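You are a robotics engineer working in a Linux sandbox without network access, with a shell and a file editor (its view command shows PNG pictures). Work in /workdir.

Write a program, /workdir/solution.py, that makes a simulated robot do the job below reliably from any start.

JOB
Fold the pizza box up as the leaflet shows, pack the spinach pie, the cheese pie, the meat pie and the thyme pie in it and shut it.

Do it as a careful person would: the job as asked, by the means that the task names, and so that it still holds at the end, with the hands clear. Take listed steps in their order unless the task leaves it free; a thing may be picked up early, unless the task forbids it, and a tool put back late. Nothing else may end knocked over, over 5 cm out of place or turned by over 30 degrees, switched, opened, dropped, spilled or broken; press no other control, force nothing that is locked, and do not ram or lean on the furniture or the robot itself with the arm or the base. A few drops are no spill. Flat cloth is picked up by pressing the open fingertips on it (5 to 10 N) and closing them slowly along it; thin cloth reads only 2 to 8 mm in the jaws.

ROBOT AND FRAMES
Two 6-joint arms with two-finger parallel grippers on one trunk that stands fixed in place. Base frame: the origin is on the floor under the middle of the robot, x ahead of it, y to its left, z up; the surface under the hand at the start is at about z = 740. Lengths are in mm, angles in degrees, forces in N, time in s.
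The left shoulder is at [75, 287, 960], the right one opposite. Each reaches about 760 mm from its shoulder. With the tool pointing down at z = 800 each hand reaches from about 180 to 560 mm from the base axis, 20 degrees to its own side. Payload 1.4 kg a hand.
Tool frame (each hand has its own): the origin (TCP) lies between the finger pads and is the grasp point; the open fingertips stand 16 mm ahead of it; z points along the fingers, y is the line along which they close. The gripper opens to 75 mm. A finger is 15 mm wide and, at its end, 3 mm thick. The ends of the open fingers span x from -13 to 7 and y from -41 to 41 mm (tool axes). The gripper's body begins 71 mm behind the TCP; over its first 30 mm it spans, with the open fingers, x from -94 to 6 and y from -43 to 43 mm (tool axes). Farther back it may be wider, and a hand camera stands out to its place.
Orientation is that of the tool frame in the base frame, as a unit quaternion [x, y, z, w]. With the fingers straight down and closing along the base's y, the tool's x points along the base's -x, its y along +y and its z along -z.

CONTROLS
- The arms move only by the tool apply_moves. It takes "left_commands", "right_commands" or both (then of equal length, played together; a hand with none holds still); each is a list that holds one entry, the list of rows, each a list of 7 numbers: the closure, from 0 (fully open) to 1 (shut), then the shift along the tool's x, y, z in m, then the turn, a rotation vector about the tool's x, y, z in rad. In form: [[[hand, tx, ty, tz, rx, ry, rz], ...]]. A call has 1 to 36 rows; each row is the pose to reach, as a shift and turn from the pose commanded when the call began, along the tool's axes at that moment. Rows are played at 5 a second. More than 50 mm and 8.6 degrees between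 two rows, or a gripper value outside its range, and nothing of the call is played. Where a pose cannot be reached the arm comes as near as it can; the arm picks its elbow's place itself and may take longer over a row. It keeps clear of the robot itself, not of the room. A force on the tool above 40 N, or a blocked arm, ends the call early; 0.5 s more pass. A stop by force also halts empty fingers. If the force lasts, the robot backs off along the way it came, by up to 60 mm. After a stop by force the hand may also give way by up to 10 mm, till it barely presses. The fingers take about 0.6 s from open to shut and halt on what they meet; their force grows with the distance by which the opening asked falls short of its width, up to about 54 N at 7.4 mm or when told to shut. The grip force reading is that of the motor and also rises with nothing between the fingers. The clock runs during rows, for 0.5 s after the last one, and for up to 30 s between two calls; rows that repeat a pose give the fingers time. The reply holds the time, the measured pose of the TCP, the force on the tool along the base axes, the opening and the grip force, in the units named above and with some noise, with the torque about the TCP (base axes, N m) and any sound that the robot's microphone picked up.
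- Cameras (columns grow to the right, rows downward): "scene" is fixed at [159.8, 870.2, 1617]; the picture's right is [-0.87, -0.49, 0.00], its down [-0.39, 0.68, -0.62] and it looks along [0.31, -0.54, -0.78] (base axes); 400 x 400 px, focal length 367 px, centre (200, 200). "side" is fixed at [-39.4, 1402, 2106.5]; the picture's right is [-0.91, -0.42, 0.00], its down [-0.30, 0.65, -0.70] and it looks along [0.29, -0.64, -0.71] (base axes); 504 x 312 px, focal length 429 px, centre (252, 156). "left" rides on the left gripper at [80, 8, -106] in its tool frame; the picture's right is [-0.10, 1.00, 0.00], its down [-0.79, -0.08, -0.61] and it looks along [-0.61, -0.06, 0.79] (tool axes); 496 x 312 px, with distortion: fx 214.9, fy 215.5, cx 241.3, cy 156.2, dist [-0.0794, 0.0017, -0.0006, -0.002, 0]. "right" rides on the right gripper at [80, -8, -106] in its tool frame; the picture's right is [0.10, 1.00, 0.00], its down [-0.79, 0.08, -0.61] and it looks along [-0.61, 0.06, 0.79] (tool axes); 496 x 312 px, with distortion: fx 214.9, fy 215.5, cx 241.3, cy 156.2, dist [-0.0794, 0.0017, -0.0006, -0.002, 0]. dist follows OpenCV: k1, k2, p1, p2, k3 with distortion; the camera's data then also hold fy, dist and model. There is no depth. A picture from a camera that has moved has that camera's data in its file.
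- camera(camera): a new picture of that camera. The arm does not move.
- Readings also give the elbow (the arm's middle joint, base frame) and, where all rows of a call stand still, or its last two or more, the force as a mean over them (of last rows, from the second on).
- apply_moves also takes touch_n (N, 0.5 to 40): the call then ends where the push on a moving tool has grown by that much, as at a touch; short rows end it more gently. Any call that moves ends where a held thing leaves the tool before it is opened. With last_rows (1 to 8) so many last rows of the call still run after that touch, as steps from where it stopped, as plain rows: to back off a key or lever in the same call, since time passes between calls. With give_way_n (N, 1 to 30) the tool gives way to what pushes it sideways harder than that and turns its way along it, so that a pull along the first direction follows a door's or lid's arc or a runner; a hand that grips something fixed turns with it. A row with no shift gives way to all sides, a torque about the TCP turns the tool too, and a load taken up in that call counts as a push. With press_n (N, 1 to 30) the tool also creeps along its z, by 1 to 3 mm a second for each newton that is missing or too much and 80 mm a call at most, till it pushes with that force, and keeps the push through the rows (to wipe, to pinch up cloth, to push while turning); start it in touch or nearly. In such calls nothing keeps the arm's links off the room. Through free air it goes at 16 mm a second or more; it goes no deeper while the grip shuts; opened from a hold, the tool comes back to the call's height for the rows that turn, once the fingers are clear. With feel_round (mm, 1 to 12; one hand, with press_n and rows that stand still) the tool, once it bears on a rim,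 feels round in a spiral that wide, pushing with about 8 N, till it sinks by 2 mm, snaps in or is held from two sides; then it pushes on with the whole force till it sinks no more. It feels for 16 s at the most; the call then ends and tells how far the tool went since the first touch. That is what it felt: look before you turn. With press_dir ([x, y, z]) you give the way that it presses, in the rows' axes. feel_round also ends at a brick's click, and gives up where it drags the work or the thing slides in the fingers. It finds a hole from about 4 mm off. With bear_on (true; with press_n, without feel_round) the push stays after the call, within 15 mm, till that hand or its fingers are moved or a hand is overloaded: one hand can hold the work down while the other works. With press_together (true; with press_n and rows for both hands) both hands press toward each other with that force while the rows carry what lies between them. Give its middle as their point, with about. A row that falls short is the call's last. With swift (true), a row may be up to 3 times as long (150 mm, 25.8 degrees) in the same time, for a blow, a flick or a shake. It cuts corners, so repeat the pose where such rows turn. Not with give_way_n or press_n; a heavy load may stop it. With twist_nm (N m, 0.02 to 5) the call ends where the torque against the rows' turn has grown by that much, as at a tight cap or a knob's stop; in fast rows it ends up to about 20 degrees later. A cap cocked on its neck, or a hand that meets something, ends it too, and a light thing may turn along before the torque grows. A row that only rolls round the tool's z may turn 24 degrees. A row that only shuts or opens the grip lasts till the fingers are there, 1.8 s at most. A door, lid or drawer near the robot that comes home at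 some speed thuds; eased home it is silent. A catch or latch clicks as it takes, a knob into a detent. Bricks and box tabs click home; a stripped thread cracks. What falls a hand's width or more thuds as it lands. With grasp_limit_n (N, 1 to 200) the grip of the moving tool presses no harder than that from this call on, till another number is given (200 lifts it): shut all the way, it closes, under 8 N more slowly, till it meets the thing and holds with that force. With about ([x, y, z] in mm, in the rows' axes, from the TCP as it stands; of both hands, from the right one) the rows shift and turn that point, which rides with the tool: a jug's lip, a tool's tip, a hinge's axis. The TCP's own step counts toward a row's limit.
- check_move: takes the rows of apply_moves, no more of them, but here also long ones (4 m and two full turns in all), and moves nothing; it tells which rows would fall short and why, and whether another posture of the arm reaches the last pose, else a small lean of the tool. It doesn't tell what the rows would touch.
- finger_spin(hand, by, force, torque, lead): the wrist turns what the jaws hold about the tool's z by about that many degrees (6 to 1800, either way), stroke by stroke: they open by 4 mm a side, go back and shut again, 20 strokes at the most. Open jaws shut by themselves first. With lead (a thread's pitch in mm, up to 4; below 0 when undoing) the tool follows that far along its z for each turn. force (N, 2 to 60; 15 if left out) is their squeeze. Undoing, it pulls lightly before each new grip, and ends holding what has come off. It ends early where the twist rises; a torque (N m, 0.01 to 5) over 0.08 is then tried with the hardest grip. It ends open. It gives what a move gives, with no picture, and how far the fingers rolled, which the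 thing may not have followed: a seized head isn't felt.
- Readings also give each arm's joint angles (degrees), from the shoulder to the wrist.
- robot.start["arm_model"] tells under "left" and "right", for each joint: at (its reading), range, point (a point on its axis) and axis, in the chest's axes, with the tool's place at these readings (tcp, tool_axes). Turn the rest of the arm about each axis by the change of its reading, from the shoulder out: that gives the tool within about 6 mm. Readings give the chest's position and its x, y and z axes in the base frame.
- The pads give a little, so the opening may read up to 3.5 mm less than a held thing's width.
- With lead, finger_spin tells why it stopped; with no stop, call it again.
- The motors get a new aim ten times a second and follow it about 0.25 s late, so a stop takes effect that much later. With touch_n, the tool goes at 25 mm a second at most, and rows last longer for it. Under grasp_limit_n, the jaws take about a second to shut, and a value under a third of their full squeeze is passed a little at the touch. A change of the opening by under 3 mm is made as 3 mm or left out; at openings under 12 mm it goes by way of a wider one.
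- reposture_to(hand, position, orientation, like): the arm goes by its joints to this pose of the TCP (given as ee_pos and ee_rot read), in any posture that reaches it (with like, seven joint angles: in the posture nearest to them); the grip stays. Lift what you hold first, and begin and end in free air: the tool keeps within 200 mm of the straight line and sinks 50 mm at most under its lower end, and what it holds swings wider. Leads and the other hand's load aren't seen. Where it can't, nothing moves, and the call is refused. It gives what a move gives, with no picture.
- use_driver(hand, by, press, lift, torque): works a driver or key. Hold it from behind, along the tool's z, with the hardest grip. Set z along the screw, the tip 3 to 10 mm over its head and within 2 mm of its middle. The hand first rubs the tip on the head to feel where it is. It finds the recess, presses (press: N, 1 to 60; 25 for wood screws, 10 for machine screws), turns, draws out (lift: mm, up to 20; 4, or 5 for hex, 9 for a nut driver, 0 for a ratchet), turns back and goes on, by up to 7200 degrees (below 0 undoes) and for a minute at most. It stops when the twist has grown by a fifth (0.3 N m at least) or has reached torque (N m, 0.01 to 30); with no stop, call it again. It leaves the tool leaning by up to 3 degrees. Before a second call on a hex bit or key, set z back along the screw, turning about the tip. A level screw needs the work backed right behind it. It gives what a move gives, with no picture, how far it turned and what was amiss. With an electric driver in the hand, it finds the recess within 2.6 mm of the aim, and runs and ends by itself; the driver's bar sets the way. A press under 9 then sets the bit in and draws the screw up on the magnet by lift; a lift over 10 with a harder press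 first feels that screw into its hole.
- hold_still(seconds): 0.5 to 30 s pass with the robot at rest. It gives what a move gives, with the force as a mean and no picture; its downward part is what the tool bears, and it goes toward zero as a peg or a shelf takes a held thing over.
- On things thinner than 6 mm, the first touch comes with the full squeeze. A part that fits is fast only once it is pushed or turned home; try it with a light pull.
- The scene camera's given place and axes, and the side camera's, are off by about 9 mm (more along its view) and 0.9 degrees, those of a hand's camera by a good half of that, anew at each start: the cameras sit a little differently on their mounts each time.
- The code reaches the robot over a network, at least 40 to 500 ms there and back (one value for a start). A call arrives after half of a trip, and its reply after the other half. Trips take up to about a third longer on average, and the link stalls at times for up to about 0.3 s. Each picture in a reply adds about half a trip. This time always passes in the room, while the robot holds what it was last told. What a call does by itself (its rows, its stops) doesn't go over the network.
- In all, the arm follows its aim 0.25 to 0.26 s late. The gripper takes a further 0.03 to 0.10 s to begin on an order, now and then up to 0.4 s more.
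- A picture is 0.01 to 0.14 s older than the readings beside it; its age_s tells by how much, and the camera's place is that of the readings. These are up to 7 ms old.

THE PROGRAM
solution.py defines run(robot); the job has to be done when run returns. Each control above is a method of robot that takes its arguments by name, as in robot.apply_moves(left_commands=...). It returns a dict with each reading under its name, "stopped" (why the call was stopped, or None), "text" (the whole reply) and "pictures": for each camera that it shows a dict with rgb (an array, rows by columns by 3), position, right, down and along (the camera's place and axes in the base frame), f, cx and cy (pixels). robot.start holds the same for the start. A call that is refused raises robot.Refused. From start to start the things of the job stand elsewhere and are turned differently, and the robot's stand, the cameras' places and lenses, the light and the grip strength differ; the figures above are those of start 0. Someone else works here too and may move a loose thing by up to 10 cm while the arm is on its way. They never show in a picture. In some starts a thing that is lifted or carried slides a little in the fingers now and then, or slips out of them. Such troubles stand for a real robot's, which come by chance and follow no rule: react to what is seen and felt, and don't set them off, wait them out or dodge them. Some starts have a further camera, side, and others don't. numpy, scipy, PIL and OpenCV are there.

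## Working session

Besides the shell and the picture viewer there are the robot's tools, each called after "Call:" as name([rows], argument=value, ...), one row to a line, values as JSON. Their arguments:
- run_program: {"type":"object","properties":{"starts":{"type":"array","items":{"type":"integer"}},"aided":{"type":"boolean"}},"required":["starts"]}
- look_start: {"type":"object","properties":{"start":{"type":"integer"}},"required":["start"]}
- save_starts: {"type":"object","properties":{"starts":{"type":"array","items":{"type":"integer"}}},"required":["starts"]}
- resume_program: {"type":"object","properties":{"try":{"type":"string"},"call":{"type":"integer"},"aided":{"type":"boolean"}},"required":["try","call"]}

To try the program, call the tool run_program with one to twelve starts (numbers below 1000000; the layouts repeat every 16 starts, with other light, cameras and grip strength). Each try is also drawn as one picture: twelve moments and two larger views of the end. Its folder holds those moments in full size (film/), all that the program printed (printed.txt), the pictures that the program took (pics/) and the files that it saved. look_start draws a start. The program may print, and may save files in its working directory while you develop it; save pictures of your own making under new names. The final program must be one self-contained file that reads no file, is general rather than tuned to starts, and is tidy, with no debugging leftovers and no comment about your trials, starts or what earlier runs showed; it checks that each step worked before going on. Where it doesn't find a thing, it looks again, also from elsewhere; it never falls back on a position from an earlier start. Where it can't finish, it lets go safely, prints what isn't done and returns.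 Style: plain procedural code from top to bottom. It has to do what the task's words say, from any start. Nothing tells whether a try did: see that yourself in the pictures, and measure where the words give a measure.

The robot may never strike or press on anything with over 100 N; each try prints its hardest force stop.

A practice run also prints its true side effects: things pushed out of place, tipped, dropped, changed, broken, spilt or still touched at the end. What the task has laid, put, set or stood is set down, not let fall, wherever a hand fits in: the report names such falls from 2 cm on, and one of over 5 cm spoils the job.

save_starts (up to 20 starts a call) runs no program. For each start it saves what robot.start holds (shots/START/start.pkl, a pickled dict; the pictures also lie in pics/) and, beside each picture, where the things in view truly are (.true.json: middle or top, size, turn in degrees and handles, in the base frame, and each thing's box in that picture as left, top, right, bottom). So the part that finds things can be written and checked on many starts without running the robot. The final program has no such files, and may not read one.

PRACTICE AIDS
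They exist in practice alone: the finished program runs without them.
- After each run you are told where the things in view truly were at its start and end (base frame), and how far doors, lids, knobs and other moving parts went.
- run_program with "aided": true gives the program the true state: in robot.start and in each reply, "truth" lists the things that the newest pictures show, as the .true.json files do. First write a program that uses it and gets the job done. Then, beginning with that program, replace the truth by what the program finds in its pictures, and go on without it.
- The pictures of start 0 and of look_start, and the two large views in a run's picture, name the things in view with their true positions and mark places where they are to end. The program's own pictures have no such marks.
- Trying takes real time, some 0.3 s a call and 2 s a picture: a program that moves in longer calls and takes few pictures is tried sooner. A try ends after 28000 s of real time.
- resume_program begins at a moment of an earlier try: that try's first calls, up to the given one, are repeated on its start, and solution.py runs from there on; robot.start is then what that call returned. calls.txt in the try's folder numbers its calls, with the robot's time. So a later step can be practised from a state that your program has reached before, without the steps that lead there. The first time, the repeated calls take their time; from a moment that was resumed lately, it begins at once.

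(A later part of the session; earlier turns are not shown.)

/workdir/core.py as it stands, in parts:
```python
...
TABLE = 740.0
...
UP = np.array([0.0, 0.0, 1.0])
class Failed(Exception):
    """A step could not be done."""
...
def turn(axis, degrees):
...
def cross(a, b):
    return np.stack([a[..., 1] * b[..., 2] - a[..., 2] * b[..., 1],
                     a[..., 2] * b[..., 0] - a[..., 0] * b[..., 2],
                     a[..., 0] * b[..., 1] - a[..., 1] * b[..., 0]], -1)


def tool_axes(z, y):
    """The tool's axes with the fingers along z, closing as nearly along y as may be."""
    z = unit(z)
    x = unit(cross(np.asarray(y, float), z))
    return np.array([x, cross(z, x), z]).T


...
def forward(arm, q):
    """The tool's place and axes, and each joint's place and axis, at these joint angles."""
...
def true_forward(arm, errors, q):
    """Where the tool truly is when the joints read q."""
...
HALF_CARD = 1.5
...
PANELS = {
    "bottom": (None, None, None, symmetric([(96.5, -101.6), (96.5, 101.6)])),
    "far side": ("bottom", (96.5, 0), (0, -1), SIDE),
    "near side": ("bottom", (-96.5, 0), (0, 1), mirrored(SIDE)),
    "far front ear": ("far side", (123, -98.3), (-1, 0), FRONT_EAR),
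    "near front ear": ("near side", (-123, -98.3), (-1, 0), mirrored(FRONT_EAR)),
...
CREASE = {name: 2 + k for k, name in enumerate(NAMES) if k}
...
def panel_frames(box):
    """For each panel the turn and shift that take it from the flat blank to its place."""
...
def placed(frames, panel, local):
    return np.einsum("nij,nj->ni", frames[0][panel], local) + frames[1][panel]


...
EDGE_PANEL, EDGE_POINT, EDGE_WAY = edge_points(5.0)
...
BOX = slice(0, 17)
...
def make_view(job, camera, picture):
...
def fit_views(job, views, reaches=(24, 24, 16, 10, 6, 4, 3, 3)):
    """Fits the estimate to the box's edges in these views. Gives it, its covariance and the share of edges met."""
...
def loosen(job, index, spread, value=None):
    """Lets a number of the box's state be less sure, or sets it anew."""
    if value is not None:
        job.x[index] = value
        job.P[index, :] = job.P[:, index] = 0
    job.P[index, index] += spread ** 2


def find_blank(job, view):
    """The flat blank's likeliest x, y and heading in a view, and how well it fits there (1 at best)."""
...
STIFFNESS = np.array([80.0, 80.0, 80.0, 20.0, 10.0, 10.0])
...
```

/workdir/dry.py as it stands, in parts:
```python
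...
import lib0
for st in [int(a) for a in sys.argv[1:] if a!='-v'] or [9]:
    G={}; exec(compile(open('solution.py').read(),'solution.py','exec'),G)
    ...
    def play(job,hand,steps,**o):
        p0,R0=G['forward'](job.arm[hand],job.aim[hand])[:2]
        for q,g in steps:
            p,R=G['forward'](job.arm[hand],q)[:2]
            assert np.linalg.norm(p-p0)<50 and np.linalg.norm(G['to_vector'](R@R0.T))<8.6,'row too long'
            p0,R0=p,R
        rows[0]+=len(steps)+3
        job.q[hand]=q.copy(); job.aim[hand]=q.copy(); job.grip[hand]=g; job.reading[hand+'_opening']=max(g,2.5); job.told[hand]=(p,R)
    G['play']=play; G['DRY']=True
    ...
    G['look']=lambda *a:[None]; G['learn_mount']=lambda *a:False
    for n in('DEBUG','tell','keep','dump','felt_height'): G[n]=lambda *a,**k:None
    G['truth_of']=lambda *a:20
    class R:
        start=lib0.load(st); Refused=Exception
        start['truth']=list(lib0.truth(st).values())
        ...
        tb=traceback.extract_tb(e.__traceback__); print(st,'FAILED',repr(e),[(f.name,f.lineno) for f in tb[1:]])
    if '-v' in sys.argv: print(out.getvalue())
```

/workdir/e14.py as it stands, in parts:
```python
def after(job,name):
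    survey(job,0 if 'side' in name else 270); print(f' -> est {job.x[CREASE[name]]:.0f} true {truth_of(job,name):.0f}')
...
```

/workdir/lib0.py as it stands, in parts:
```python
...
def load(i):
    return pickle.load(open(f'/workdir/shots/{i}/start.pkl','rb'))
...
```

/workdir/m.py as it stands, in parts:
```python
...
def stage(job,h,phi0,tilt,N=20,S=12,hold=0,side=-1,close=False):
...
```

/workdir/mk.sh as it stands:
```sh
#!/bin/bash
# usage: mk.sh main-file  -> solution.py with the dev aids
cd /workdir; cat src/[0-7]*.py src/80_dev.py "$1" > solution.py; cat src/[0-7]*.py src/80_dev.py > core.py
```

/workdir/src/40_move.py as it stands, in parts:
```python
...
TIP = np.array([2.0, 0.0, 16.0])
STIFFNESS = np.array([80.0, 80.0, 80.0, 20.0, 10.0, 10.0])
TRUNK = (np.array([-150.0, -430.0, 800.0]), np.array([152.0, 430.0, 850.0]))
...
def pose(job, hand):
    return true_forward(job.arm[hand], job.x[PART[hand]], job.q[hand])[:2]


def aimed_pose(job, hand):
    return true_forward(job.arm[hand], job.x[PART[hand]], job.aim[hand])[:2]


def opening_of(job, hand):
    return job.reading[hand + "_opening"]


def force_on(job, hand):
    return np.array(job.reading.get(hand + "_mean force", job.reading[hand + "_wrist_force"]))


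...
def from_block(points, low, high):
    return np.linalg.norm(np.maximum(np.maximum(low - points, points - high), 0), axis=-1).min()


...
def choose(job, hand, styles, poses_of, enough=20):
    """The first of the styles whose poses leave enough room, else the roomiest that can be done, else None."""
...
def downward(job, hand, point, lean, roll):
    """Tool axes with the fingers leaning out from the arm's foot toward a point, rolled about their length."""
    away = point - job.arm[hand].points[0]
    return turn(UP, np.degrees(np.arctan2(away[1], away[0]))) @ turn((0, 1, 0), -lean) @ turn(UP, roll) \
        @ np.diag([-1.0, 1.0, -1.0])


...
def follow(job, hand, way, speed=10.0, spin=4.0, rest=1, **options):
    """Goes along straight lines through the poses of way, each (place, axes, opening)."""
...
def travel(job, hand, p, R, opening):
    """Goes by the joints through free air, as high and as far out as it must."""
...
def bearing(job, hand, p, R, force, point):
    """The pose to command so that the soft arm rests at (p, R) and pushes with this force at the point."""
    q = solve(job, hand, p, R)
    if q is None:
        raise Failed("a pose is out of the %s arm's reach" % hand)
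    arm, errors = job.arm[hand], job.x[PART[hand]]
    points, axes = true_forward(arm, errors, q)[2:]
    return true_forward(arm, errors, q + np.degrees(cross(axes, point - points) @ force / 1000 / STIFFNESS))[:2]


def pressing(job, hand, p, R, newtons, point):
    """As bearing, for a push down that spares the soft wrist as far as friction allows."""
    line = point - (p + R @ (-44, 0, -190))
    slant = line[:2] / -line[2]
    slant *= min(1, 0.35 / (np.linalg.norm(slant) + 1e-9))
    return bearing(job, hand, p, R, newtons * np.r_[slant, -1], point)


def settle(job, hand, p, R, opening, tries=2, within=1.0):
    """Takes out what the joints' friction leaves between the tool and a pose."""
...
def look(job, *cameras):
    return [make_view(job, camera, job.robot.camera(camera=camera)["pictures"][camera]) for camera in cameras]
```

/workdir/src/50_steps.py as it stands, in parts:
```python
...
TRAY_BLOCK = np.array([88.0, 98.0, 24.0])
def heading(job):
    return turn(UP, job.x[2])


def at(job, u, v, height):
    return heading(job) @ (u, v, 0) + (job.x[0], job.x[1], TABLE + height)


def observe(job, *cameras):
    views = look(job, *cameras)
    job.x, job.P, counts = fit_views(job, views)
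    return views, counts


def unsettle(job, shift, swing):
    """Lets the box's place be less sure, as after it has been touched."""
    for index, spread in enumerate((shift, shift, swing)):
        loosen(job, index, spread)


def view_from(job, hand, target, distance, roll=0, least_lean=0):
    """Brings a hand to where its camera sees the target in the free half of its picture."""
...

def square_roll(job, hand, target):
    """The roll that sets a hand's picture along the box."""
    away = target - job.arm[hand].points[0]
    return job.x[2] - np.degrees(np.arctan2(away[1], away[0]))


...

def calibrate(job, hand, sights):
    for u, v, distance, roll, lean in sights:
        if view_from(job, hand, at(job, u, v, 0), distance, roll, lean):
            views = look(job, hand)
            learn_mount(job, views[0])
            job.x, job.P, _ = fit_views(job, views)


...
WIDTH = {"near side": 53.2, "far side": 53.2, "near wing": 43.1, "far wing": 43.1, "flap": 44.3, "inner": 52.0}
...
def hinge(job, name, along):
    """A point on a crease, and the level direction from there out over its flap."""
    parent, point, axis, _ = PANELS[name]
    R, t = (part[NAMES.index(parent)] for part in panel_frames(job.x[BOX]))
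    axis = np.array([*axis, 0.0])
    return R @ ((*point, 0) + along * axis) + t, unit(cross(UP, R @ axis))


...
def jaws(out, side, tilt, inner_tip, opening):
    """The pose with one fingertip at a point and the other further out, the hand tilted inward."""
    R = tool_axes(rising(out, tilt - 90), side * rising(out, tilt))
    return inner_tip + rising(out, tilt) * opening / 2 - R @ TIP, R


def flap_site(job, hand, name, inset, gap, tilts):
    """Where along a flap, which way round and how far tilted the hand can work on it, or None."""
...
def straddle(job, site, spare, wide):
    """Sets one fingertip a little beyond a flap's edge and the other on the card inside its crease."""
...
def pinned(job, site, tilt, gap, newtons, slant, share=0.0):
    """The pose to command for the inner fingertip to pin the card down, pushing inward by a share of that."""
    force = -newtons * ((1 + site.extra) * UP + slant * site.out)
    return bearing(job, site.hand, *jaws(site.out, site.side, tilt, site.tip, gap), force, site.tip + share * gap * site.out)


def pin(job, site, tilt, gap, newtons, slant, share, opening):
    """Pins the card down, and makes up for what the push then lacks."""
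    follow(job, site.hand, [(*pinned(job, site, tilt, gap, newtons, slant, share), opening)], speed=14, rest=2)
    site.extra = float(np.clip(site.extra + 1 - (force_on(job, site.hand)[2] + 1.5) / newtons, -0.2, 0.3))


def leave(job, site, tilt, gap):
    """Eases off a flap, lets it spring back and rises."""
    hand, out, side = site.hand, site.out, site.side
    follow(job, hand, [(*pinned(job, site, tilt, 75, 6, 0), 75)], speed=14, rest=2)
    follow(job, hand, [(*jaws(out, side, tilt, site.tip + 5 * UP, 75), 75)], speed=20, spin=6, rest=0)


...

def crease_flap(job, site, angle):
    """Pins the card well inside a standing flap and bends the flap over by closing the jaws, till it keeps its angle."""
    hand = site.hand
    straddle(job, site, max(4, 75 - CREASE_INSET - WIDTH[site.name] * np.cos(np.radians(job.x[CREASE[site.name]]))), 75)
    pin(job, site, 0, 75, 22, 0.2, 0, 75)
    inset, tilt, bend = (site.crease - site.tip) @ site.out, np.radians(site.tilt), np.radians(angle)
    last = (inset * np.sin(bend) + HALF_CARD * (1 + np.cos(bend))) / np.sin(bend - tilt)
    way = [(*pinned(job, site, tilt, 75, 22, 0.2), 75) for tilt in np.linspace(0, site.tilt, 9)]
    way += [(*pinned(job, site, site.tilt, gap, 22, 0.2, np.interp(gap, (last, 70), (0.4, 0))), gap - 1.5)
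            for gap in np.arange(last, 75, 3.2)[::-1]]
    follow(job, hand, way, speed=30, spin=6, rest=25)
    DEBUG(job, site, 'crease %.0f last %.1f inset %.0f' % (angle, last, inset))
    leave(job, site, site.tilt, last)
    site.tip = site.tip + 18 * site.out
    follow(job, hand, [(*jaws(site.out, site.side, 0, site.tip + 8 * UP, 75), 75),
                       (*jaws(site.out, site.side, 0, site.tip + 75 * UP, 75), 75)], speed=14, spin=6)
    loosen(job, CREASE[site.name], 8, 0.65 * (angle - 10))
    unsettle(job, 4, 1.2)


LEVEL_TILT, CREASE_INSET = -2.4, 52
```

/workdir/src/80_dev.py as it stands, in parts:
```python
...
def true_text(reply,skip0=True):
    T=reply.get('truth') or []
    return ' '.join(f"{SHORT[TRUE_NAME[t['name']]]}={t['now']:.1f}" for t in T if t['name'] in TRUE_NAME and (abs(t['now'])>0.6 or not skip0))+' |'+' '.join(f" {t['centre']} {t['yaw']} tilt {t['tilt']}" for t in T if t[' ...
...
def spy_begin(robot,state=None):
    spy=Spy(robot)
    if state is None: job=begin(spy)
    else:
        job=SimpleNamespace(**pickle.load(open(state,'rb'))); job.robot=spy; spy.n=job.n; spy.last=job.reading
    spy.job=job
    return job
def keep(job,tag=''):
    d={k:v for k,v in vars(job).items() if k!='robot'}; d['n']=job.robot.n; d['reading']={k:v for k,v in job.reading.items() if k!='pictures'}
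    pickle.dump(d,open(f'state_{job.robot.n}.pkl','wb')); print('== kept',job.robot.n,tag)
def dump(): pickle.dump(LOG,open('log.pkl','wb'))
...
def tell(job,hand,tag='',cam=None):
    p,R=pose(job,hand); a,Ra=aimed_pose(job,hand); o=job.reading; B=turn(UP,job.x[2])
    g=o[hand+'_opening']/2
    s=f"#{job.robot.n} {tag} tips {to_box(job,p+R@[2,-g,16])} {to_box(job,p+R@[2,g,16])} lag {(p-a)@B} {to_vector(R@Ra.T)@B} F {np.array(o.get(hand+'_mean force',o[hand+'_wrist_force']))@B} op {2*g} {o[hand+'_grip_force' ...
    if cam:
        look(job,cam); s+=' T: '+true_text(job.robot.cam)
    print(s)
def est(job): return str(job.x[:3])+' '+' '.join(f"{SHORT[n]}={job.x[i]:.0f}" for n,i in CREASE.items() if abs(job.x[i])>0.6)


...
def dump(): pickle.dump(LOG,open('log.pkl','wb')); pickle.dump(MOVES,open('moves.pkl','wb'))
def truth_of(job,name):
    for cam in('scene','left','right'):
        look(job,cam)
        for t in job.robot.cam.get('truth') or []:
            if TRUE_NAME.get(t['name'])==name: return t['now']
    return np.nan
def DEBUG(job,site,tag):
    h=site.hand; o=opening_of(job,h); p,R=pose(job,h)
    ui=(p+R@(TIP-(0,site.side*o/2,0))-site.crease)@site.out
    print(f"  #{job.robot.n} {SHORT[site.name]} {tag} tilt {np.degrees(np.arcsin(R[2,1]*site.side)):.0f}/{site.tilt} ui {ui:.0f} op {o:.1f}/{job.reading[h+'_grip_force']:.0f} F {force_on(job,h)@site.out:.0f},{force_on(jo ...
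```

```bash
cd /workdir; cat > t.py <<'E'
import sys,glob
from core import *
for st in (10,15):
  for m in pickle.load(open(f'runs/026_start{st}/moves.pkl','rb')):
    d=m['aim']-m['q']
    if np.abs(d).max()>9 or m['stop']: print(st,m['n'],'q',m['q'],'lag',d,'tq',np.radians(d)*STIFFNESS,'F',np.array(m['read']['left_wrist_force']),(m['stop'] or '')[:60])
E
python3 t.py
```

```text
10 125 q [ -2.   55.3  85.3  76.9  86.6 101.5] lag [ -0.3   2.8   0.3 -13.2   5.3   2.6] tq [-0.4  4.   0.4 -4.6  0.9  0.5] F [-3.  -1.7 15.3] 
10 243 q [ 22.6  38.9 118.   -3.6 104.5 -59.1] lag [  0.9   6.3   4.   10.3 -10.2   3.6] tq [ 1.2  8.8  5.6  3.6 -1.8  0.6] F [ 0.6  1.5 20.6] 
10 272 q [ 22.7  38.7 118.7  -4.5 104.6 -59. ] lag [  0.8   6.4   3.7  11.2 -10.4   3.8] tq [ 1.1  8.9  5.2  3.9 -1.8  0.7] F [ 1.6  1.3 22. ] 
10 301 q [ 22.9  38.4 119.   -4.1 104.8 -58.8] lag [  0.7   6.4   3.9  10.5 -10.7   3.5] tq [ 0.9  8.9  5.4  3.7 -1.9  0.6] F [ 0.5  1.8 21.9] 
10 328 q [ 22.8  38.3 119.5  -4.7 104.7 -58.9] lag [  0.9   6.3   3.7  10.8 -10.4   3.6] tq [ 1.2  8.7  5.1  3.8 -1.8  0.6] F [ 2.   2.4 21.3] 
10 444 q [-13.5  56.2  82.3  77.5  92.3 -93.2] lag [  0.5   3.9  -0.7 -11.8  -5.2  -2.3] tq [ 0.7  5.4 -0.9 -4.1 -0.9 -0.4] F [-3.   1.2 13.6] 
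10 475 q [-17.7  43.9  99.9  19.9  85.6 -95.9] lag [-0.4  6.9  4.1  9.8 -3.6  2.4] tq [-0.6  9.7  5.7  3.4 -0.6  0.4] F [ 3.9  1.2 21.1] 
10 562 q [-20.9  33.4 131.7 -20.6  82.4 -97. ] lag [-0.6  5.5  4.  20.  -1.   2.8] tq [-0.9  7.6  5.6  7.  -0.2  0.5] F [ 1.8 -0.3  1.4] stopped in row 36 (left hand): the arm was blocked (hand on 
10 589 q [-20.8  30.5 136.4 -21.2  84.2 -93.8] lag [-0.6  4.9  4.1 16.2 -1.4  2.3] tq [-0.8  6.8  5.7  5.7 -0.3  0.4] F [1.  0.5 1.8] stopped in row 36 (left hand): the arm was blocked (hand on 
10 616 q [-20.8  27.8 141.7 -23.7  85.3 -91.3] lag [-0.3  5.   3.8 15.7 -1.5  2.7] tq [-0.4  6.9  5.3  5.5 -0.3  0.5] F [1.  1.3 0.8] stopped in row 36 (left hand): the arm was blocked (hand on 
10 643 q [-20.4  25.7 146.  -25.5  87.2 -88.7] lag [-0.2  4.6  3.7 14.5 -2.3  2.5] tq [-0.2  6.4  5.2  5.1 -0.4  0.4] F [1.6 0.5 1.4] stopped in row 36 (left hand): the arm was blocked (hand on 
10 676 q [-33.1  35.  115.3  27.8 108.8 -10.2] lag [ 1.3  3.5  2.9 -0.6 -9.9  3.4] tq [ 1.8  4.9  4.1 -0.2 -1.7  0.6] F [ 0.2  4.  21. ] 
10 798 q [-18.4  42.5 105.5  35.4 119.8   6.8] lag [  1.8   3.7   2.1  -2.7 -12.1   3.7] tq [ 2.6  5.2  2.9 -0.9 -2.1  0.6] F [ 0.   8.  20.2] 
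15 38 q [-11.5  35.3 115.1  50.2  90.8  85.6] lag [  0.6  20.2 -20.5  18.8   5.4   3. ] tq [  0.8  28.2 -28.6   6.5   0.9   0.5] F [ 1.2 -0.3  1. ] stopped in row 10 (left hand): the force on the tool passed 
15 98 q [ -4.9  17.1 138.3  22.6  91.2  91.7] lag [-0.4  2.1 -8.5  8.  -0.5 -0.6] tq [ -0.6   3.  -11.9   2.8  -0.1  -0.1] F [-1.5  0.7  4.8] stopped in row 5 (left hand): the held thing left the tool; 
15 127 q [-11.   61.   73.1  80.7  91.5  87.8] lag [  0.    2.6   0.9 -13.2   3.7   2.5] tq [ 0.1  3.6  1.3 -4.6  0.6  0.4] F [-1.9 -0.7 15.2] 
15 156 q [-11.1  61.   73.   80.4  91.3  88.2] lag [  0.    3.4   0.8 -13.6   4.3   2.4] tq [ 0.1  4.7  1.2 -4.7  0.8  0.4] F [-1.9  0.4 18. ] 
15 185 q [-11.2  61.   72.8  80.5  91.2  87.9] lag [  0.    3.2   0.7 -13.    4.2   2.5] tq [ 0.1  4.4  1.  -4.6  0.7  0.4] F [-1.6 -0.3 16.2] 
15 214 q [-11.3  61.1  72.8  80.6  91.3  88.1] lag [  0.1   3.    0.7 -13.1   4.    2.2] tq [ 0.1  4.2  1.  -4.6  0.7  0.4] F [ 0.5 -0.9 15.7] 
15 334 q [-41.3  52.8  80.9  35.3 106.  -36.7] lag [ 1.3  6.9  3.8  2.7 -9.5  3. ] tq [ 1.8  9.7  5.3  0.9 -1.7  0.5] F [ 0.2  3.9 22.2] 
15 423 q [-30.5  46.3  98.2  22.6 117.3 -27.9] lag [  1.7   6.    4.1   1.1 -13.7   4.5] tq [ 2.4  8.4  5.7  0.4 -2.4  0.8] F [-1.8  3.5 23.8] 
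```

```bash
cd /workdir; cat > t.py <<'E'
import sys,glob
from core import *
job=SimpleNamespace(**pickle.load(open('runs/026_start10/state_340.pkl','rb')))
rows=[]
for st in (10,15):
  for m in pickle.load(open(f'runs/026_start{st}/moves.pkl','rb')):
    if m['stop']: continue
    d=m['aim']-m['q']; p,R,P,A=forward(job.arm['left'],m['q']); r=m['read']
    F=np.array(r.get('left_mean force',r['left_wrist_force'])); T=np.array(r['left_wrist_torque'])
    tq=-(cross(A,p-P)@F/1000+A@T)
    rows.append((st,m['n'],*d,*tq))
    if abs(d[3])>6 or abs(d[4])>8: print(st,m['n'],'lag',d[3:5],'tq',np.round(tq[3:5],2).tolist(),'F',F,'T',np.round(T,2).tolist(),'q3 %.0f'%m['q'][3])
print(job.arm['left'].range, np.linalg.norm(P[3]-p),np.linalg.norm(P[4]-p))
E
python3 t.py
```

```text
10 125 lag [-13.2   5.3] tq [-2.5, 0.87] F [-2.6 -1.6 15.1] T [-0.11, -0.09, -0.01] q3 77
10 158 lag [ 6.  -7.3] tq [0.85, -1.29] F [ 2.   0.8 24.2] T [-0.04, 0.54, 0.0] q3 28
10 243 lag [ 10.3 -10.2] tq [1.78, -1.86] F [ 1.   1.9 21.1] T [0.05, -0.04, 0.04] q3 -4
10 272 lag [ 11.2 -10.4] tq [1.85, -1.85] F [ 1.4  1.6 22.3] T [0.08, 0.11, -0.04] q3 -4
10 301 lag [ 10.5 -10.7] tq [1.74, -1.89] F [ 0.6  2.1 21.5] T [0.02, -0.07, -0.03] q3 -4
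10 328 lag [ 10.8 -10.4] tq [1.86, -1.95] F [ 1.3  2.1 21.3] T [0.09, -0.08, -0.02] q3 -5
10 444 lag [-11.8  -5.2] tq [-2.51, -0.86] F [-2.6  1.  15.4] T [0.08, -0.05, 0.02] q3 78
10 475 lag [ 9.8 -3.6] tq [1.48, -0.52] F [ 1.5 -0.8 22.2] T [-0.03, 0.42, -0.05] q3 20
10 676 lag [-0.6 -9.9] tq [0.28, -1.7] F [ 0.8  5.9 21. ] T [-0.15, -0.27, 0.1] q3 28
10 798 lag [ -2.7 -12.1] tq [-0.37, -2.48] F [ 0.1  7.5 19.5] T [-0.03, -0.23, 0.03] q3 35
15 127 lag [-13.2   3.7] tq [-2.53, 0.52] F [-2.3 -0.6 15.3] T [-0.07, -0.09, -0.02] q3 81
15 156 lag [-13.6   4.3] tq [-2.68, 0.65] F [-1.6 -0.5 17.3] T [-0.08, -0.04, 0.02] q3 80
15 185 lag [-13.    4.2] tq [-2.53, 0.6] F [-1.6 -0.3 16.3] T [-0.07, -0.04, 0.05] q3 80
15 214 lag [-13.1   4. ] tq [-2.38, 0.63] F [-0.8 -0.6 16. ] T [-0.03, -0.01, 0.05] q3 81
15 247 lag [-8.  -0.6] tq [-1.64, -0.09] F [-1.5  1.8 22. ] T [-0.06, -0.53, -0.05] q3 61
15 278 lag [-7.4  1.5] tq [-1.34, 0.08] F [ 3.   1.8 20. ] T [0.17, -0.51, -0.15] q3 74
15 334 lag [ 2.7 -9.5] tq [0.27, -1.79] F [-0.8  4.  23. ] T [-0.49, 0.08, -0.15] q3 35
15 423 lag [  1.1 -13.7] tq [0.31, -2.61] F [-1.6  4.2 23. ] T [-0.13, 0.02, -0.05] q3 23
[[-148.  173.]
 [ -88.  118.]
 [   2.  175.]
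 [ -88.   88.]
 [   2.  178.]
 [-118.  118.]] 244.12572902912407 184.99743015672348
```

```bash
cd /workdir; cat >> t.py <<'E'
rows=np.array(rows)
for j in range(6):
    d=np.radians(rows[:,2+j]); t=rows[:,8+j]; big=np.abs(d)>np.percentile(np.abs(d),70)
    A=np.c_[d,np.sign(d),np.ones(len(d))][big]
    c=np.linalg.lstsq(A,t[big],rcond=None)[0]; print(j,np.round(c,2).tolist(),'rms %.2f'%np.std(A@c-t[big]),'max lag %.1f'%np.degrees(np.abs(d).max()), 'ratio %.1f'%(d[big]@t[big]/(d[big]@d[big])))
E
python3 t.py | tail -6
```

```text
0 [69.38, -0.27, -0.05] rms 0.30 max lag 1.8 ratio 44.8
1 [74.62, -1.27, 1.92] rms 0.83 max lag 8.8 ratio 74.0
2 [85.18, -0.9, 0.36] rms 0.92 max lag 5.6 ratio 73.1
3 [12.17, -0.33, 0.05] rms 0.31 max lag 13.6 ratio 8.4
4 [11.65, -0.15, 0.04] rms 0.12 max lag 13.7 ratio 9.9
5 [10.63, -0.05, 0.0] rms 0.07 max lag 4.5 ratio 9.1
```

```bash
cd /workdir
python3 - <<'E'
import re
s=open('src/40_move.py').read()
s=s.replace("STIFFNESS = np.array([80.0, 80.0, 80.0, 20.0, 10.0, 10.0])","STIFFNESS = np.array([80.0, 80.0, 80.0, 10.5, 10.5, 10.5])")
s=s.replace("""    return true_forward(arm, errors, q + np.degrees(cross(axes, point - points) @ force / 1000 / STIFFNESS))[:2]
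""","""    give = np.degrees(cross(axes, point - points) @ force / 1000 / STIFFNESS)
    return true_forward(arm, errors, q + give * min(1, 12.5 / (np.abs(give).max() + 1e-9)))[:2]
""")
s=s.replace("slant *= min(1, 0.35 / (np.linalg.norm(slant) + 1e-9))","slant *= min(1, 0.2 / (np.linalg.norm(slant) + 1e-9))")
open('src/40_move.py','w').write(s)

s=open('src/50_steps.py').read()
a=s.index('def square_roll'); b=s.index('def calibrate')
s=s[:a]+'''def facing(job, hand):
    """The quarter turn from the box's u axis that a hand's camera faces most nearly."""
    x = aimed_pose(job, hand)[1][:, 0] @ heading(job)
    return 90 * round(np.degrees(np.arctan2(-x[1], -x[0])) / 90)


def survey(job, v, way=None, distance=250, hand="left"):
    """Looks at the box around a point of its middle line, facing this many degrees from its u axis."""
    target = at(job, 0, v, 0)
    away = target - job.arm[hand].points[0]
    roll = job.x[2] + (facing(job, hand) if way is None else way) - np.degrees(np.arctan2(away[1], away[0]))
    view_from(job, hand, target, distance, (roll + 180) % 360 - 180)
    return observe(job, hand, "scene")


'''+s[b:]
a=s.index('def crease_flap')
s=s[:a]+'''def crease_flap(job, site, angle):
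    """Pins the card well inside a standing flap and bends the flap over by closing the jaws, till it keeps its angle."""
    hand, tilt, bend = site.hand, np.radians(site.tilt), np.radians(angle)
    straddle(job, site, max(5, 75 - CREASE_INSET - WIDTH[site.name] * np.cos(np.radians(job.x[CREASE[site.name]]))), 75)
    pin(job, site, 0, 75, 18, 0.1, 0, 75)
    follow(job, hand, [(*pinned(job, site, step, 75, 18, 0.1), 75) for step in np.linspace(0, site.tilt, 11)], speed=30, spin=6)
    p, R = pose(job, hand)
    site.tip += (p + R @ (TIP - (0, site.side * 37.5, 0)) - site.tip) @ site.out * site.out
    inset = (site.crease - site.tip) @ site.out
    last = (inset * np.sin(bend) + HALF_CARD + 3.2 * np.cos(bend)) / np.sin(bend - tilt)
    way = [(*pinned(job, site, site.tilt, gap, 18, 0.1, np.interp(gap, (last, 70), (0.4, 0))), gap - 1.5)
           for gap in np.arange(last, 75, 3.2)[::-1]]
    follow(job, hand, way, speed=30, spin=6, rest=20)
    DEBUG(job, site, 'crease %.0f last %.1f inset %.0f' % (angle, last, inset))
    leave(job, site, site.tilt, last)
    site.tip = site.tip + 15 * site.out
    follow(job, hand, [(*jaws(site.out, site.side, 0, site.tip + 8 * UP, 75), 75),
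                       (*jaws(site.out, site.side, 0, site.tip + 75 * UP, 75), 75)], speed=14, spin=6)
    loosen(job, CREASE[site.name], 8, 0.65 * (angle - 12))
    unsettle(job, 4, 1.2)


def raise_flap(job, name, least, most=None):
    """Works a flap up, stage by stage, till it stays at the least angle or more."""
    middle, bend = PANELS[name][1][1] * 0.8, 12 + (least + 4) / 0.65
    for attempt in range(10):
        angle = job.x[CREASE[name]]
        if angle >= least:
            return
        if angle < 3.5 and attempt:
            step, site = pinch_flap, flap_site(job, "left", name, 20, 70, (17,))
        elif angle < 19:
            step, site = pinch_flap, flap_site(job, "left", name, 2, WIDTH[name], (45, 38, 30))
        elif angle < 55:
            step, site = stand_flap, flap_site(job, "left", name, 12, 20, (30, 24))
        else:
            step, site = crease_flap, flap_site(job, "left", name, CREASE_INSET, 30, (27, 23))
        if site is None:
            raise Failed("the %s is out of reach" % name)
        step(job, site, *{pinch_flap: [2 if site.tilt > 17 else 24], stand_flap: [], crease_flap: [bend]}[step])
        survey(job, middle)
        AFTER(job, name)
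        if step is crease_flap:
            bend = min(164, bend + (least + 4 - job.x[CREASE[name]]) / 0.65)
    raise Failed("the %s does not stay up" % name)


LEVEL_TILT, CREASE_INSET = -2.4, 50


# ---------------------------------------------------------------- moving and holding the box

def room_at(job, place):
    """The room that the box would have there, to the tray and to whatever stands beyond it."""
    points = placed(panel_frames(np.r_[place, job.x[3:17]]), EDGE_PANEL, EDGE_POINT)
    return min(job.far_limit - points[:, 0].max(),
               from_block((points - job.tray[0]) @ job.tray[1], -TRAY_BLOCK, TRAY_BLOCK) - 12)


def best_place(job, wish, least_x):
    """The place nearest to the wish that the box can slide to."""
    now = job.x[:3]
    needed = min(0, room_at(job, now) - 2)
    steps = np.stack(np.meshgrid(np.arange(-120, 121, 12), np.arange(0, 300, 12), (-12, -6, 0, 6, 12)), -1).reshape(-1, 3)
    for step in sorted(steps, key=lambda step: np.linalg.norm(step * (2, 1, 6))):
        place = wish + step
        if place[0] >= least_x and room_at(job, place) >= 0 and \\
                all(room_at(job, now + share * (place - now)) >= needed for share in np.linspace(0.1, 0.9, 9)):
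            return place
    return now.copy()


def wall_grip(place, u, v, side, rise):
    B = turn(UP, place[2])
    R = B @ tool_axes(-UP, (side, 0, 0))
    return B @ (u, v, 0) + (place[0], place[1], TABLE + 28 + rise) - R @ TIP, R


def shift_box(job, wish, least_x):
    """Slides the box by a standing side wall to the best place near the wish."""
    for _ in range(3):
        goal = best_place(job, np.array(wish, float), least_x)
        if np.linalg.norm((goal - job.x[:3]) * (1, 0.6, 4)) < 22:
            return
        styles = [(name, v, side) for v in (40, 0, 70, -40) for name in ("near side", "far side") for side in (1, -1)
                  if job.x[CREASE[name]] > 55]

        def poses_of(style):
            u = PANELS[style[0]][1][0]
            return [(*wall_grip(place, u, *style[1:], rise), 56) for place in (job.x[:3], goal) for rise in (50, 0)]

        style = choose(job, "left", styles, poses_of)
        if style is None:
            raise Failed("no wall to slide the box by is in reach")
        name, v, side = style
        u = PANELS[name][1][0]
        top = u + np.sign(u) * 30 * np.cos(np.radians(job.x[CREASE[name]]))
        travel(job, "left", *wall_grip(job.x[:3], top, v, side, 55), 56)
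        observe(job, "left")
        start = job.x[:3].copy()
        follow(job, "left", [(*wall_grip(start, top, v, side, 0), 56)], grasp_limit_n=40)
        follow(job, "left", [(*wall_grip(start, u, v, side, 0), 0)], rest=6)
        if 0.8 < opening_of(job, "left") < 6:
            follow(job, "left", [(*wall_grip(start + share * (goal - start), u, v, side, 4), 0)
                                 for share in np.linspace(0, 1, 9)], speed=8, spin=2)
            settle(job, "left", *wall_grip(goal, u, v, side, 2), 0, within=3)
            for index in range(3):
                loosen(job, index, 0.1, goal[index])
        p, R = aimed_pose(job, "left")
        follow(job, "left", [(p, R, 56)], rest=3)
        follow(job, "left", [(p + 55 * UP, R, 56)], speed=14)
        unsettle(job, 6, 2)
        loosen(job, CREASE[name], 2)
        survey(job, 30)
        TELL(job, 'shift %s goal %s' % (style, goal))


def hold_box(job, hand, spots, leans, newtons):
    """Presses the box down with both fingertips of a hand, at the first of the spots that it reaches well."""
    def poses_of(style):
        point = at(job, *style[0], 3)
        R = downward(job, hand, point, style[1], 0)
        return [(point + rise * UP - R @ TIP, R, 45) for rise in (70, 0)]

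    style = choose(job, hand, [(spot, lean) for spot in spots for lean in leans], poses_of, 15)
    if style is None:
        raise Failed("the %s hand finds no place to hold the box" % hand)
    above, (p, R, _) = poses_of(style)
    travel(job, hand, *above)
    follow(job, hand, [(p + 5 * UP, R, 45)], speed=12, rest=0)
    follow(job, hand, [(p - 5 * UP, R, 45)], speed=5, rest=0)
    for _ in range(3):
        follow(job, hand, [(*pressing(job, hand, p, R, newtons, p + R @ TIP), 45)], rest=2)
        if force_on(job, hand)[2] > 0.7 * newtons:
            return above, (p + 6 * UP, R, 45)
        p = p - 5 * UP
    raise Failed("the %s hand does not find the box under it" % hand)


def let_go(job, hand, hold):
    follow(job, hand, hold[::-1], speed=12)
    unsettle(job, 2, 0.5)


# ---------------------------------------------------------------- the ears

def ear_grip(job, name, angle, side, rise):
    """The pose with the jaws round an ear that is bent by this angle."""
    u, v = np.sign(PANELS[name][1])
    lean = 30 * np.cos(np.radians(job.x[CREASE[PANELS[name][0]]]))
    way = heading(job) @ (-u * np.sin(np.radians(angle)), v * np.cos(np.radians(angle)), 0)
    R = tool_axes(-UP, side * cross(way, UP))
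    return at(job, u * (96.5 + lean), v * 98.3, 33 + rise) + (44 + 2 * side) * way - R @ TIP, R


def fold_ear(job, name, bend=146):
    """Takes an ear between the jaws and turns it about its crease, far enough for it to stay square."""
    start = job.x[CREASE[name]]

    def poses_of(style):
        return [(*ear_grip(job, name, angle, style[0], rise), 40)
                for angle, rise in ((start + style[1], 50), (start + style[1], 0), (75, 0), (bend, 0))]

    style = choose(job, "left", [(side, lead) for lead in (0, 15, 28) for side in (1, -1)], poses_of, 12)
    if style is None:
        raise Failed("the %s is out of reach" % name)
    side, first, wide = style[0], start + style[1], 40 + style[1]
    travel(job, "left", *ear_grip(job, name, first, side, 55), wide)
    unsettle(job, 1.5, 0.3)
    observe(job, "left")
    follow(job, "left", [(*ear_grip(job, name, first, side, 0), wide)], grasp_limit_n=22)
    follow(job, "left", [(*ear_grip(job, name, first, side, 0), 0)], rest=6)
    held = 0.8 < opening_of(job, "left") < 6
    if held:
        follow(job, "left", [(*ear_grip(job, name, angle, side, 0), 0) for angle in np.linspace(first, bend, 22)], spin=7.5, rest=22)
        TELL(job, name + ' %s op %.1f' % (style, opening_of(job, "left")), 'left')
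        first = 0.65 * (bend - 10)
        follow(job, "left", [(*ear_grip(job, name, angle, side, 0), 0) for angle in np.linspace(bend, first, 9)], spin=7.5)
        loosen(job, CREASE[name], 6, first)
    follow(job, "left", [(*ear_grip(job, name, first, side, 0), 26)], rest=3)
    follow(job, "left", [(*ear_grip(job, name, first, side, 55), 26)], speed=14)
    loosen(job, CREASE[PANELS[name][0]], 2)
    unsettle(job, 3, 1)
    return held


# ---------------------------------------------------------------- the front wall

CREASE_MOMENT = 340.0


def toward(degrees):
    """The direction of a panel, inward and upward, that has been turned this far up from lying flat."""
    return np.array([-np.cos(np.radians(degrees)), np.sin(np.radians(degrees))])


def rolling_pose(job, style, front, roll, tilt, gap, moment, back=0.0):
    """The pose whose inner finger lies on the inner wall at these angles, and that to command for it to push."""
    along, side, swing = style
    crease, out = hinge(job, "front", along)
    knee = 53.2 * toward(front) + 6.7 * toward(front + roll / 2)
    face = max(front + roll, 105 + tilt)
    push = toward(face + 90)
    tip = knee + 52 * toward(front + roll) - 15 * toward(face) - (4 + back) * push
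    force = toward(face + 80)
    lever = max(abs(np.cross(tip if front < 90 else tip - knee, force)), 36)
    force *= moment / lever * np.array([front + roll < 190, 1])
    point = crease - tip[0] * out + tip[1] * UP
    p, R = jaws(out, side, tilt, point, gap)
    lean = turn(out, swing)
    return point + lean @ (p - point), lean @ R, -force[0] * out + force[1] * UP, point


def roll_front(job):
    """Raises the front wall by its inner wall, rolls that over the ears and squeezes the two together."""
    hand, front, roll = "right", job.x[CREASE["front"]], job.x[CREASE["top"]] + job.x[CREASE["inner"]]
    bent = min(roll + 14, 100)
    stages = [(front, roll, 0.0)] + [(f, bent, 1.0) for f in np.linspace(front + 8, 89.9, 14)]
    stages += [(90, r, 1.0) for r in np.linspace(bent + 5, 168, 24)]
    plan = []
    for f, r, load in stages:
        tilt = np.interp(f + r, (50, 170), (-34, 0))
        closed = 8.5 + 37 * np.sin(np.radians(r)) + 4 * np.cos(np.radians(r / 2)) + 4 * (r < 160)
        gap = np.interp(f + r, (95, 160), (3, 62)) if r < 100 else closed + np.interp(r, (100, 128), (10, -3))
        plan.append((f, r, tilt, gap, load * CREASE_MOMENT))

    def poses_of(style):
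        return [(*rolling_pose(job, style, *stage)[:2], stage[3]) for stage in plan[::6] + plan[-1:]]

    styles = [(along, side, swing) for swing in (0, 15, 28) for along in (0, 25, 45) for side in (1, -1)]
    style = choose(job, hand, styles, poses_of, 15)
    if style is None:
        raise Failed("the front wall is out of reach")
    p, R = rolling_pose(job, style, *plan[0], back=14)[:2]
    travel(job, hand, p + 60 * UP, R, plan[0][3])
    follow(job, hand, [(p, R, plan[0][3])], grasp_limit_n=200)
    settle(job, hand, p, R, plan[0][3], within=1.5)
    TELL(job, 'front start %s' % (style,), hand)
    way = [(*bearing(job, hand, *rolling_pose(job, style, *stage)), stage[3]) for stage in plan]
    for part in (way[:4], way[4:9], way[9:15], way[15:22], way[22:27], way[27:32], way[32:]):
        follow(job, hand, part, speed=12)
        TELL(job, 'front', hand)
    p, R = rolling_pose(job, style, 90, 180, 0, 10, 0)[:2]
    follow(job, hand, [(p, R, 0)], rest=12)
    TELL(job, 'front shut', hand)
    follow(job, hand, [(p, R, 40)], rest=5)
    TELL(job, 'front open', hand)
    follow(job, hand, [(p + 70 * UP, R, 40)])
'''
open('src/50_steps.py','w').write(s)
s=open('src/80_dev.py').read()
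a=s.index('def after(job')
s=s[:a]+'''def AFTER(job,name): print(f' -> est {job.x[CREASE[name]]:.0f} true {truth_of(job,name):.0f}')
def all_truth(job,cams=('scene','left')):
    T={}
    for cam in cams:
        look(job,cam)
        for t in job.robot.cam.get('truth') or []: T[t['name']]=t
    return true_text({'truth':list(T.values())})
def TELL(job,tag,hand=None):
    if hand: tell(job,hand,tag); print('     T:',all_truth(job,('scene',hand)))
    else: print(f'#{job.robot.n}',tag,'est',est(job),' T:',all_truth(job))
def dev_tray(job):
    look(job,'scene'); P=np.array([t['centre'] for n,t in {**{t['name']:t for t in job.robot.start.get('truth') or []},**job.robot.truth}.items() if n.endswith(' pie')])
    c=P.mean(0); z=(((P-c)[:,:2]@[1,1j])**4).sum(); job.tray=(np.r_[c[:2],TABLE],turn(UP,np.degrees(np.angle(-z))/4))
'''
open('src/80_dev.py','w').write(s)
s=open('dry.py').read()
s=s.replace("for n in('DEBUG','tell','keep','dump','felt_height')","for n in('DEBUG','TELL','AFTER','tell','keep','dump','felt_height')")
s=s.replace("job.reading[hand+'_opening']=max(g,2.5);","job.reading[hand+'_opening']=max(g,2.5) if g>0 or 'pinch_flap' not in [f.name for f in traceback.extract_stack()] else 48; job.reading[hand+'_wrist_force']=[0,0,19];")
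open('dry.py','w').write(s)
E
cat > e15.py <<'E'
def run(robot):
    job=spy_begin(robot); h='left'
    try:
        v=make_view(job,'scene',robot.start['pictures']['scene'])
        job.x[:3]=find_blank(job,v)[0]; job.x,job.P,c=fit_views(job,[v])
        calibrate(job,h,[(0,60,330,0,0),(0,200,300,50,0),(0,-60,300,-60,0),(-40,30,260,-90,10),(-40,30,260,90,10)])
        dev_tray(job); x0=job.x[0]
        job.far_limit=placed(panel_frames(job.x[BOX]),EDGE_PANEL,EDGE_POINT)[:,0].max()+40
        order=['near side','far side']
        if x0<400: order.reverse()
        raise_flap(job,order[0],78); keep(job)
        shift_box(job,(400,130,4),x0-85)
        raise_flap(job,order[1],78); keep(job)
        shift_box(job,(390,120,4),x0-85)
        survey(job,200,90)
        calibrate(job,'right',[(0,-120,330,0,0),(0,-150,280,-60,0),(0,-120,280,50,10),(0,-60,260,-50,20)])
        keep(job,'walls')
        hold=hold_box(job,'right',[(-40,-190),(-20,-190)],(30,20,38),16); TELL(job,'hold','right')
        for name in('near back ear','far back ear','far front ear','near front ear'):
            if name=='near front ear':
                let_go(job,'right',hold); hold=hold_box(job,'right',[(40,-190),(20,-190)],(30,20,38),16)
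            fold_ear(job,name); observe(job,'left','scene'); TELL(job,name)
        let_go(job,'right',hold); view_from(job,'right',at(job,0,-330,0),330); keep(job,'ears')
        survey(job,-120,0)
        raise_flap(job,'inner',19); keep(job,'inner')
        hold=hold_box(job,'left',[(0,55)],(0,10,20),22); TELL(job,'hold','left'); keep(job,'held')
        roll_front(job)
        let_go(job,'left',hold); survey(job,0,-90); TELL(job,'end'); keep(job,'front')
    except Failed as e: print('FAILED',e); traceback.print_exc(file=sys.stdout) if 'DRY' not in globals() else None
    finally: dump()
import traceback,sys
E
./mk.sh e15.py; time python3 dry.py 0 1 2 3 4 5 6 7 8 9 10 11 12 13 14 15 -v
```

```text
0 FAILED NameError("name 'dev_tray' is not defined") [('run', 1237)]

1 FAILED NameError("name 'dev_tray' is not defined") [('run', 1237)]

2 FAILED NameError("name 'dev_tray' is not defined") [('run', 1237)]

3 FAILED NameError("name 'dev_tray' is not defined") [('run', 1237)]

4 FAILED NameError("name 'dev_tray' is not defined") [('run', 1237)]

5 FAILED NameError("name 'dev_tray' is not defined") [('run', 1237)]

6 FAILED NameError("name 'dev_tray' is not defined") [('run', 1237)]

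7 FAILED NameError("name 'dev_tray' is not defined") [('run', 1237)]

8 FAILED NameError("name 'dev_tray' is not defined") [('run', 1237)]

9 FAILED NameError("name 'dev_tray' is not defined") [('run', 1237)]

10 FAILED NameError("name 'dev_tray' is not defined") [('run', 1237)]

11 FAILED NameError("name 'dev_tray' is not defined") [('run', 1237)]

12 FAILED NameError("name 'dev_tray' is not defined") [('run', 1237)]

13 FAILED NameError("name 'dev_tray' is not defined") [('run', 1237)]

14 FAILED NameError("name 'dev_tray' is not defined") [('run', 1237)]

15 FAILED NameError("name 'dev_tray' is not defined") [('run', 1237)]
Traceback (most recent call last):
  File "<stdin>", line 281, in <module>
ValueError: substring not found

real	0m12.250s
user	0m17.192s
sys	0m0.228s
```

```bash
cd /workdir; cat >> src/80_dev.py <<'E'
def AFTER(job,name): print(f' -> est {job.x[CREASE[name]]:.0f} true {truth_of(job,name):.0f}')
def all_truth(job,cams=('scene','left')):
    T={}
    for cam in cams:
        look(job,cam)
        for t in job.robot.cam.get('truth') or []: T[t['name']]=t
    return true_text({'truth':list(T.values())})
def TELL(job,tag,hand=None):
    if hand: tell(job,hand,tag); print('     T:',all_truth(job,('scene',hand)))
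    else: print(f'#{job.robot.n}',tag,'est',est(job),' T:',all_truth(job))
def dev_tray(job):
    look(job,'scene'); P=np.array([t['centre'] for n,t in {**{t['name']:t for t in job.robot.start.get('truth') or []},**job.robot.truth}.items() if n.endswith(' pie')])
    c=P.mean(0); z=(((P-c)[:,:2]@[1,1j])**4).sum(); job.tray=(np.r_[c[:2],TABLE],turn(UP,np.degrees(np.angle(-z))/4)); print('tray',len(P),c)
E
python3 - <<'E'
s=open('/workdir/dry.py').read()
s=s.replace("for n in('DEBUG','tell','keep','dump','felt_height')","for n in('DEBUG','TELL','AFTER','tell','keep','dump','felt_height')")
s=s.replace("job.reading[hand+'_opening']=max(g,2.5);","job.reading[hand+'_opening']=48 if g<=0 and 'pinch_flap' in [f.name for f in traceback.extract_stack()] else max(g,2.5); job.reading[hand+'_wrist_force']=[0,0,19];")
s=s.replace("    G['truth_of']=lambda *a:20\n","    G['truth_of']=lambda *a:20\n    if '-vv' in sys.argv: G['TELL']=lambda job,tag,hand=None:print('  ',tag,job.x[:3])\n")
s=s.replace("if a!='-v']","if a[0]!='-']").replace("if '-v' in sys.argv: print(out.getvalue())","if '-v' in sys.argv or '-vv' in sys.argv: print(out.getvalue(),end='')")
open('/workdir/dry.py','w').write(s)
E
sed -i 's/    except Failed as e: .*/    except Failed as e: print("FAILED",e,[(f.name,f.lineno) for f in traceback.extract_tb(e.__traceback__)])/' e15.py
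./mk.sh e15.py; export OMP_NUM_THREADS=1 OPENBLAS_NUM_THREADS=1; (python3 dry.py 0 1 2 3 4 5 6 7 -v > /tmp/a.txt &  python3 dry.py 8 9 10 11 12 13 14 15 -v > /tmp/b.txt; wait); cat /tmp/a.txt /tmp/b.txt
```

```text
0 FAILED UnboundLocalError("cannot access local variable 'q' where it is not associated with a value") [('run', 1256), ('raise_flap', 959), ('crease_flap', 932), ('follow', 651), ('play', 14)]
tray 4 [ 548.  -131.   753.2]
1 FAILED UnboundLocalError("cannot access local variable 'q' where it is not associated with a value") [('run', 1256), ('raise_flap', 959), ('crease_flap', 932), ('follow', 651), ('play', 14)]
tray 4 [463.2 -90.  753.2]
2 FAILED UnboundLocalError("cannot access local variable 'q' where it is not associated with a value") [('run', 1256), ('raise_flap', 959), ('crease_flap', 932), ('follow', 651), ('play', 14)]
tray 4 [ 479.  -188.2  753.2]
3 FAILED UnboundLocalError("cannot access local variable 'q' where it is not associated with a value") [('run', 1256), ('raise_flap', 959), ('crease_flap', 932), ('follow', 651), ('play', 14)]
tray 4 [ 683.2 -286.5  753.2]
4 dry ok, seconds 245.0 cpu 2
tray 4 [ 433.  -276.5  753.2]
FAILED the far front ear is out of reach [('run', 1265), ('fold_ear', 1085)]
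5 dry ok, seconds 108.0 cpu 2
tray 4 [ 324.2 -241.5  753.2]
FAILED the near side is out of reach [('run', 1256), ('raise_flap', 958)]
6 FAILED UnboundLocalError("cannot access local variable 'q' where it is not associated with a value") [('run', 1254), ('raise_flap', 959), ('crease_flap', 932), ('follow', 651), ('play', 14)]
tray 4 [381.  -40.8 753.2]
7 FAILED UnboundLocalError("cannot access local variable 'q' where it is not associated with a value") [('run', 1254), ('raise_flap', 959), ('crease_flap', 932), ('follow', 651), ('play', 14)]
tray 4 [ 436.8 -225.8  753.2]
8 dry ok, seconds 282.2 cpu 3
tray 4 [ 409.2 -117.2  753.2]
FAILED the near front ear is out of reach [('run', 1265), ('fold_ear', 1085)]
9 FAILED UnboundLocalError("cannot access local variable 'q' where it is not associated with a value") [('run', 1254), ('raise_flap', 959), ('crease_flap', 932), ('follow', 651), ('play', 14)]
tray 4 [ 485.5 -241.5  753.2]
10 FAILED UnboundLocalError("cannot access local variable 'q' where it is not associated with a value") [('run', 1256), ('raise_flap', 959), ('crease_flap', 932), ('follow', 651), ('play', 14)]
tray 4 [ 628.  -112.   753.2]
11 FAILED UnboundLocalError("cannot access local variable 'q' where it is not associated with a value") [('run', 1256), ('raise_flap', 959), ('crease_flap', 932), ('follow', 651), ('play', 14)]
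tray 4 [ 498.5 -166.   753.2]
12 FAILED UnboundLocalError("cannot access local variable 'q' where it is not associated with a value") [('run', 1256), ('raise_flap', 959), ('crease_flap', 932), ('follow', 651), ('play', 14)]
tray 4 [ 348.2 -241.   753.2]
13 FAILED UnboundLocalError("cannot access local variable 'q' where it is not associated with a value") [('run', 1256), ('raise_flap', 959), ('crease_flap', 932), ('follow', 651), ('play', 14)]
tray 4 [ 428.  -300.8  753.2]
14 dry ok, seconds 17.4 cpu 1
tray 4 [ 489.2 -300.8  753.2]
FAILED the near side is out of reach [('run', 1254), ('raise_flap', 958)]
15 FAILED UnboundLocalError("cannot access local variable 'q' where it is not associated with a value") [('run', 1256), ('raise_flap', 959), ('crease_flap', 932), ('follow', 651), ('play', 14)]
tray 4 [473.8 -82.  753.2]
```

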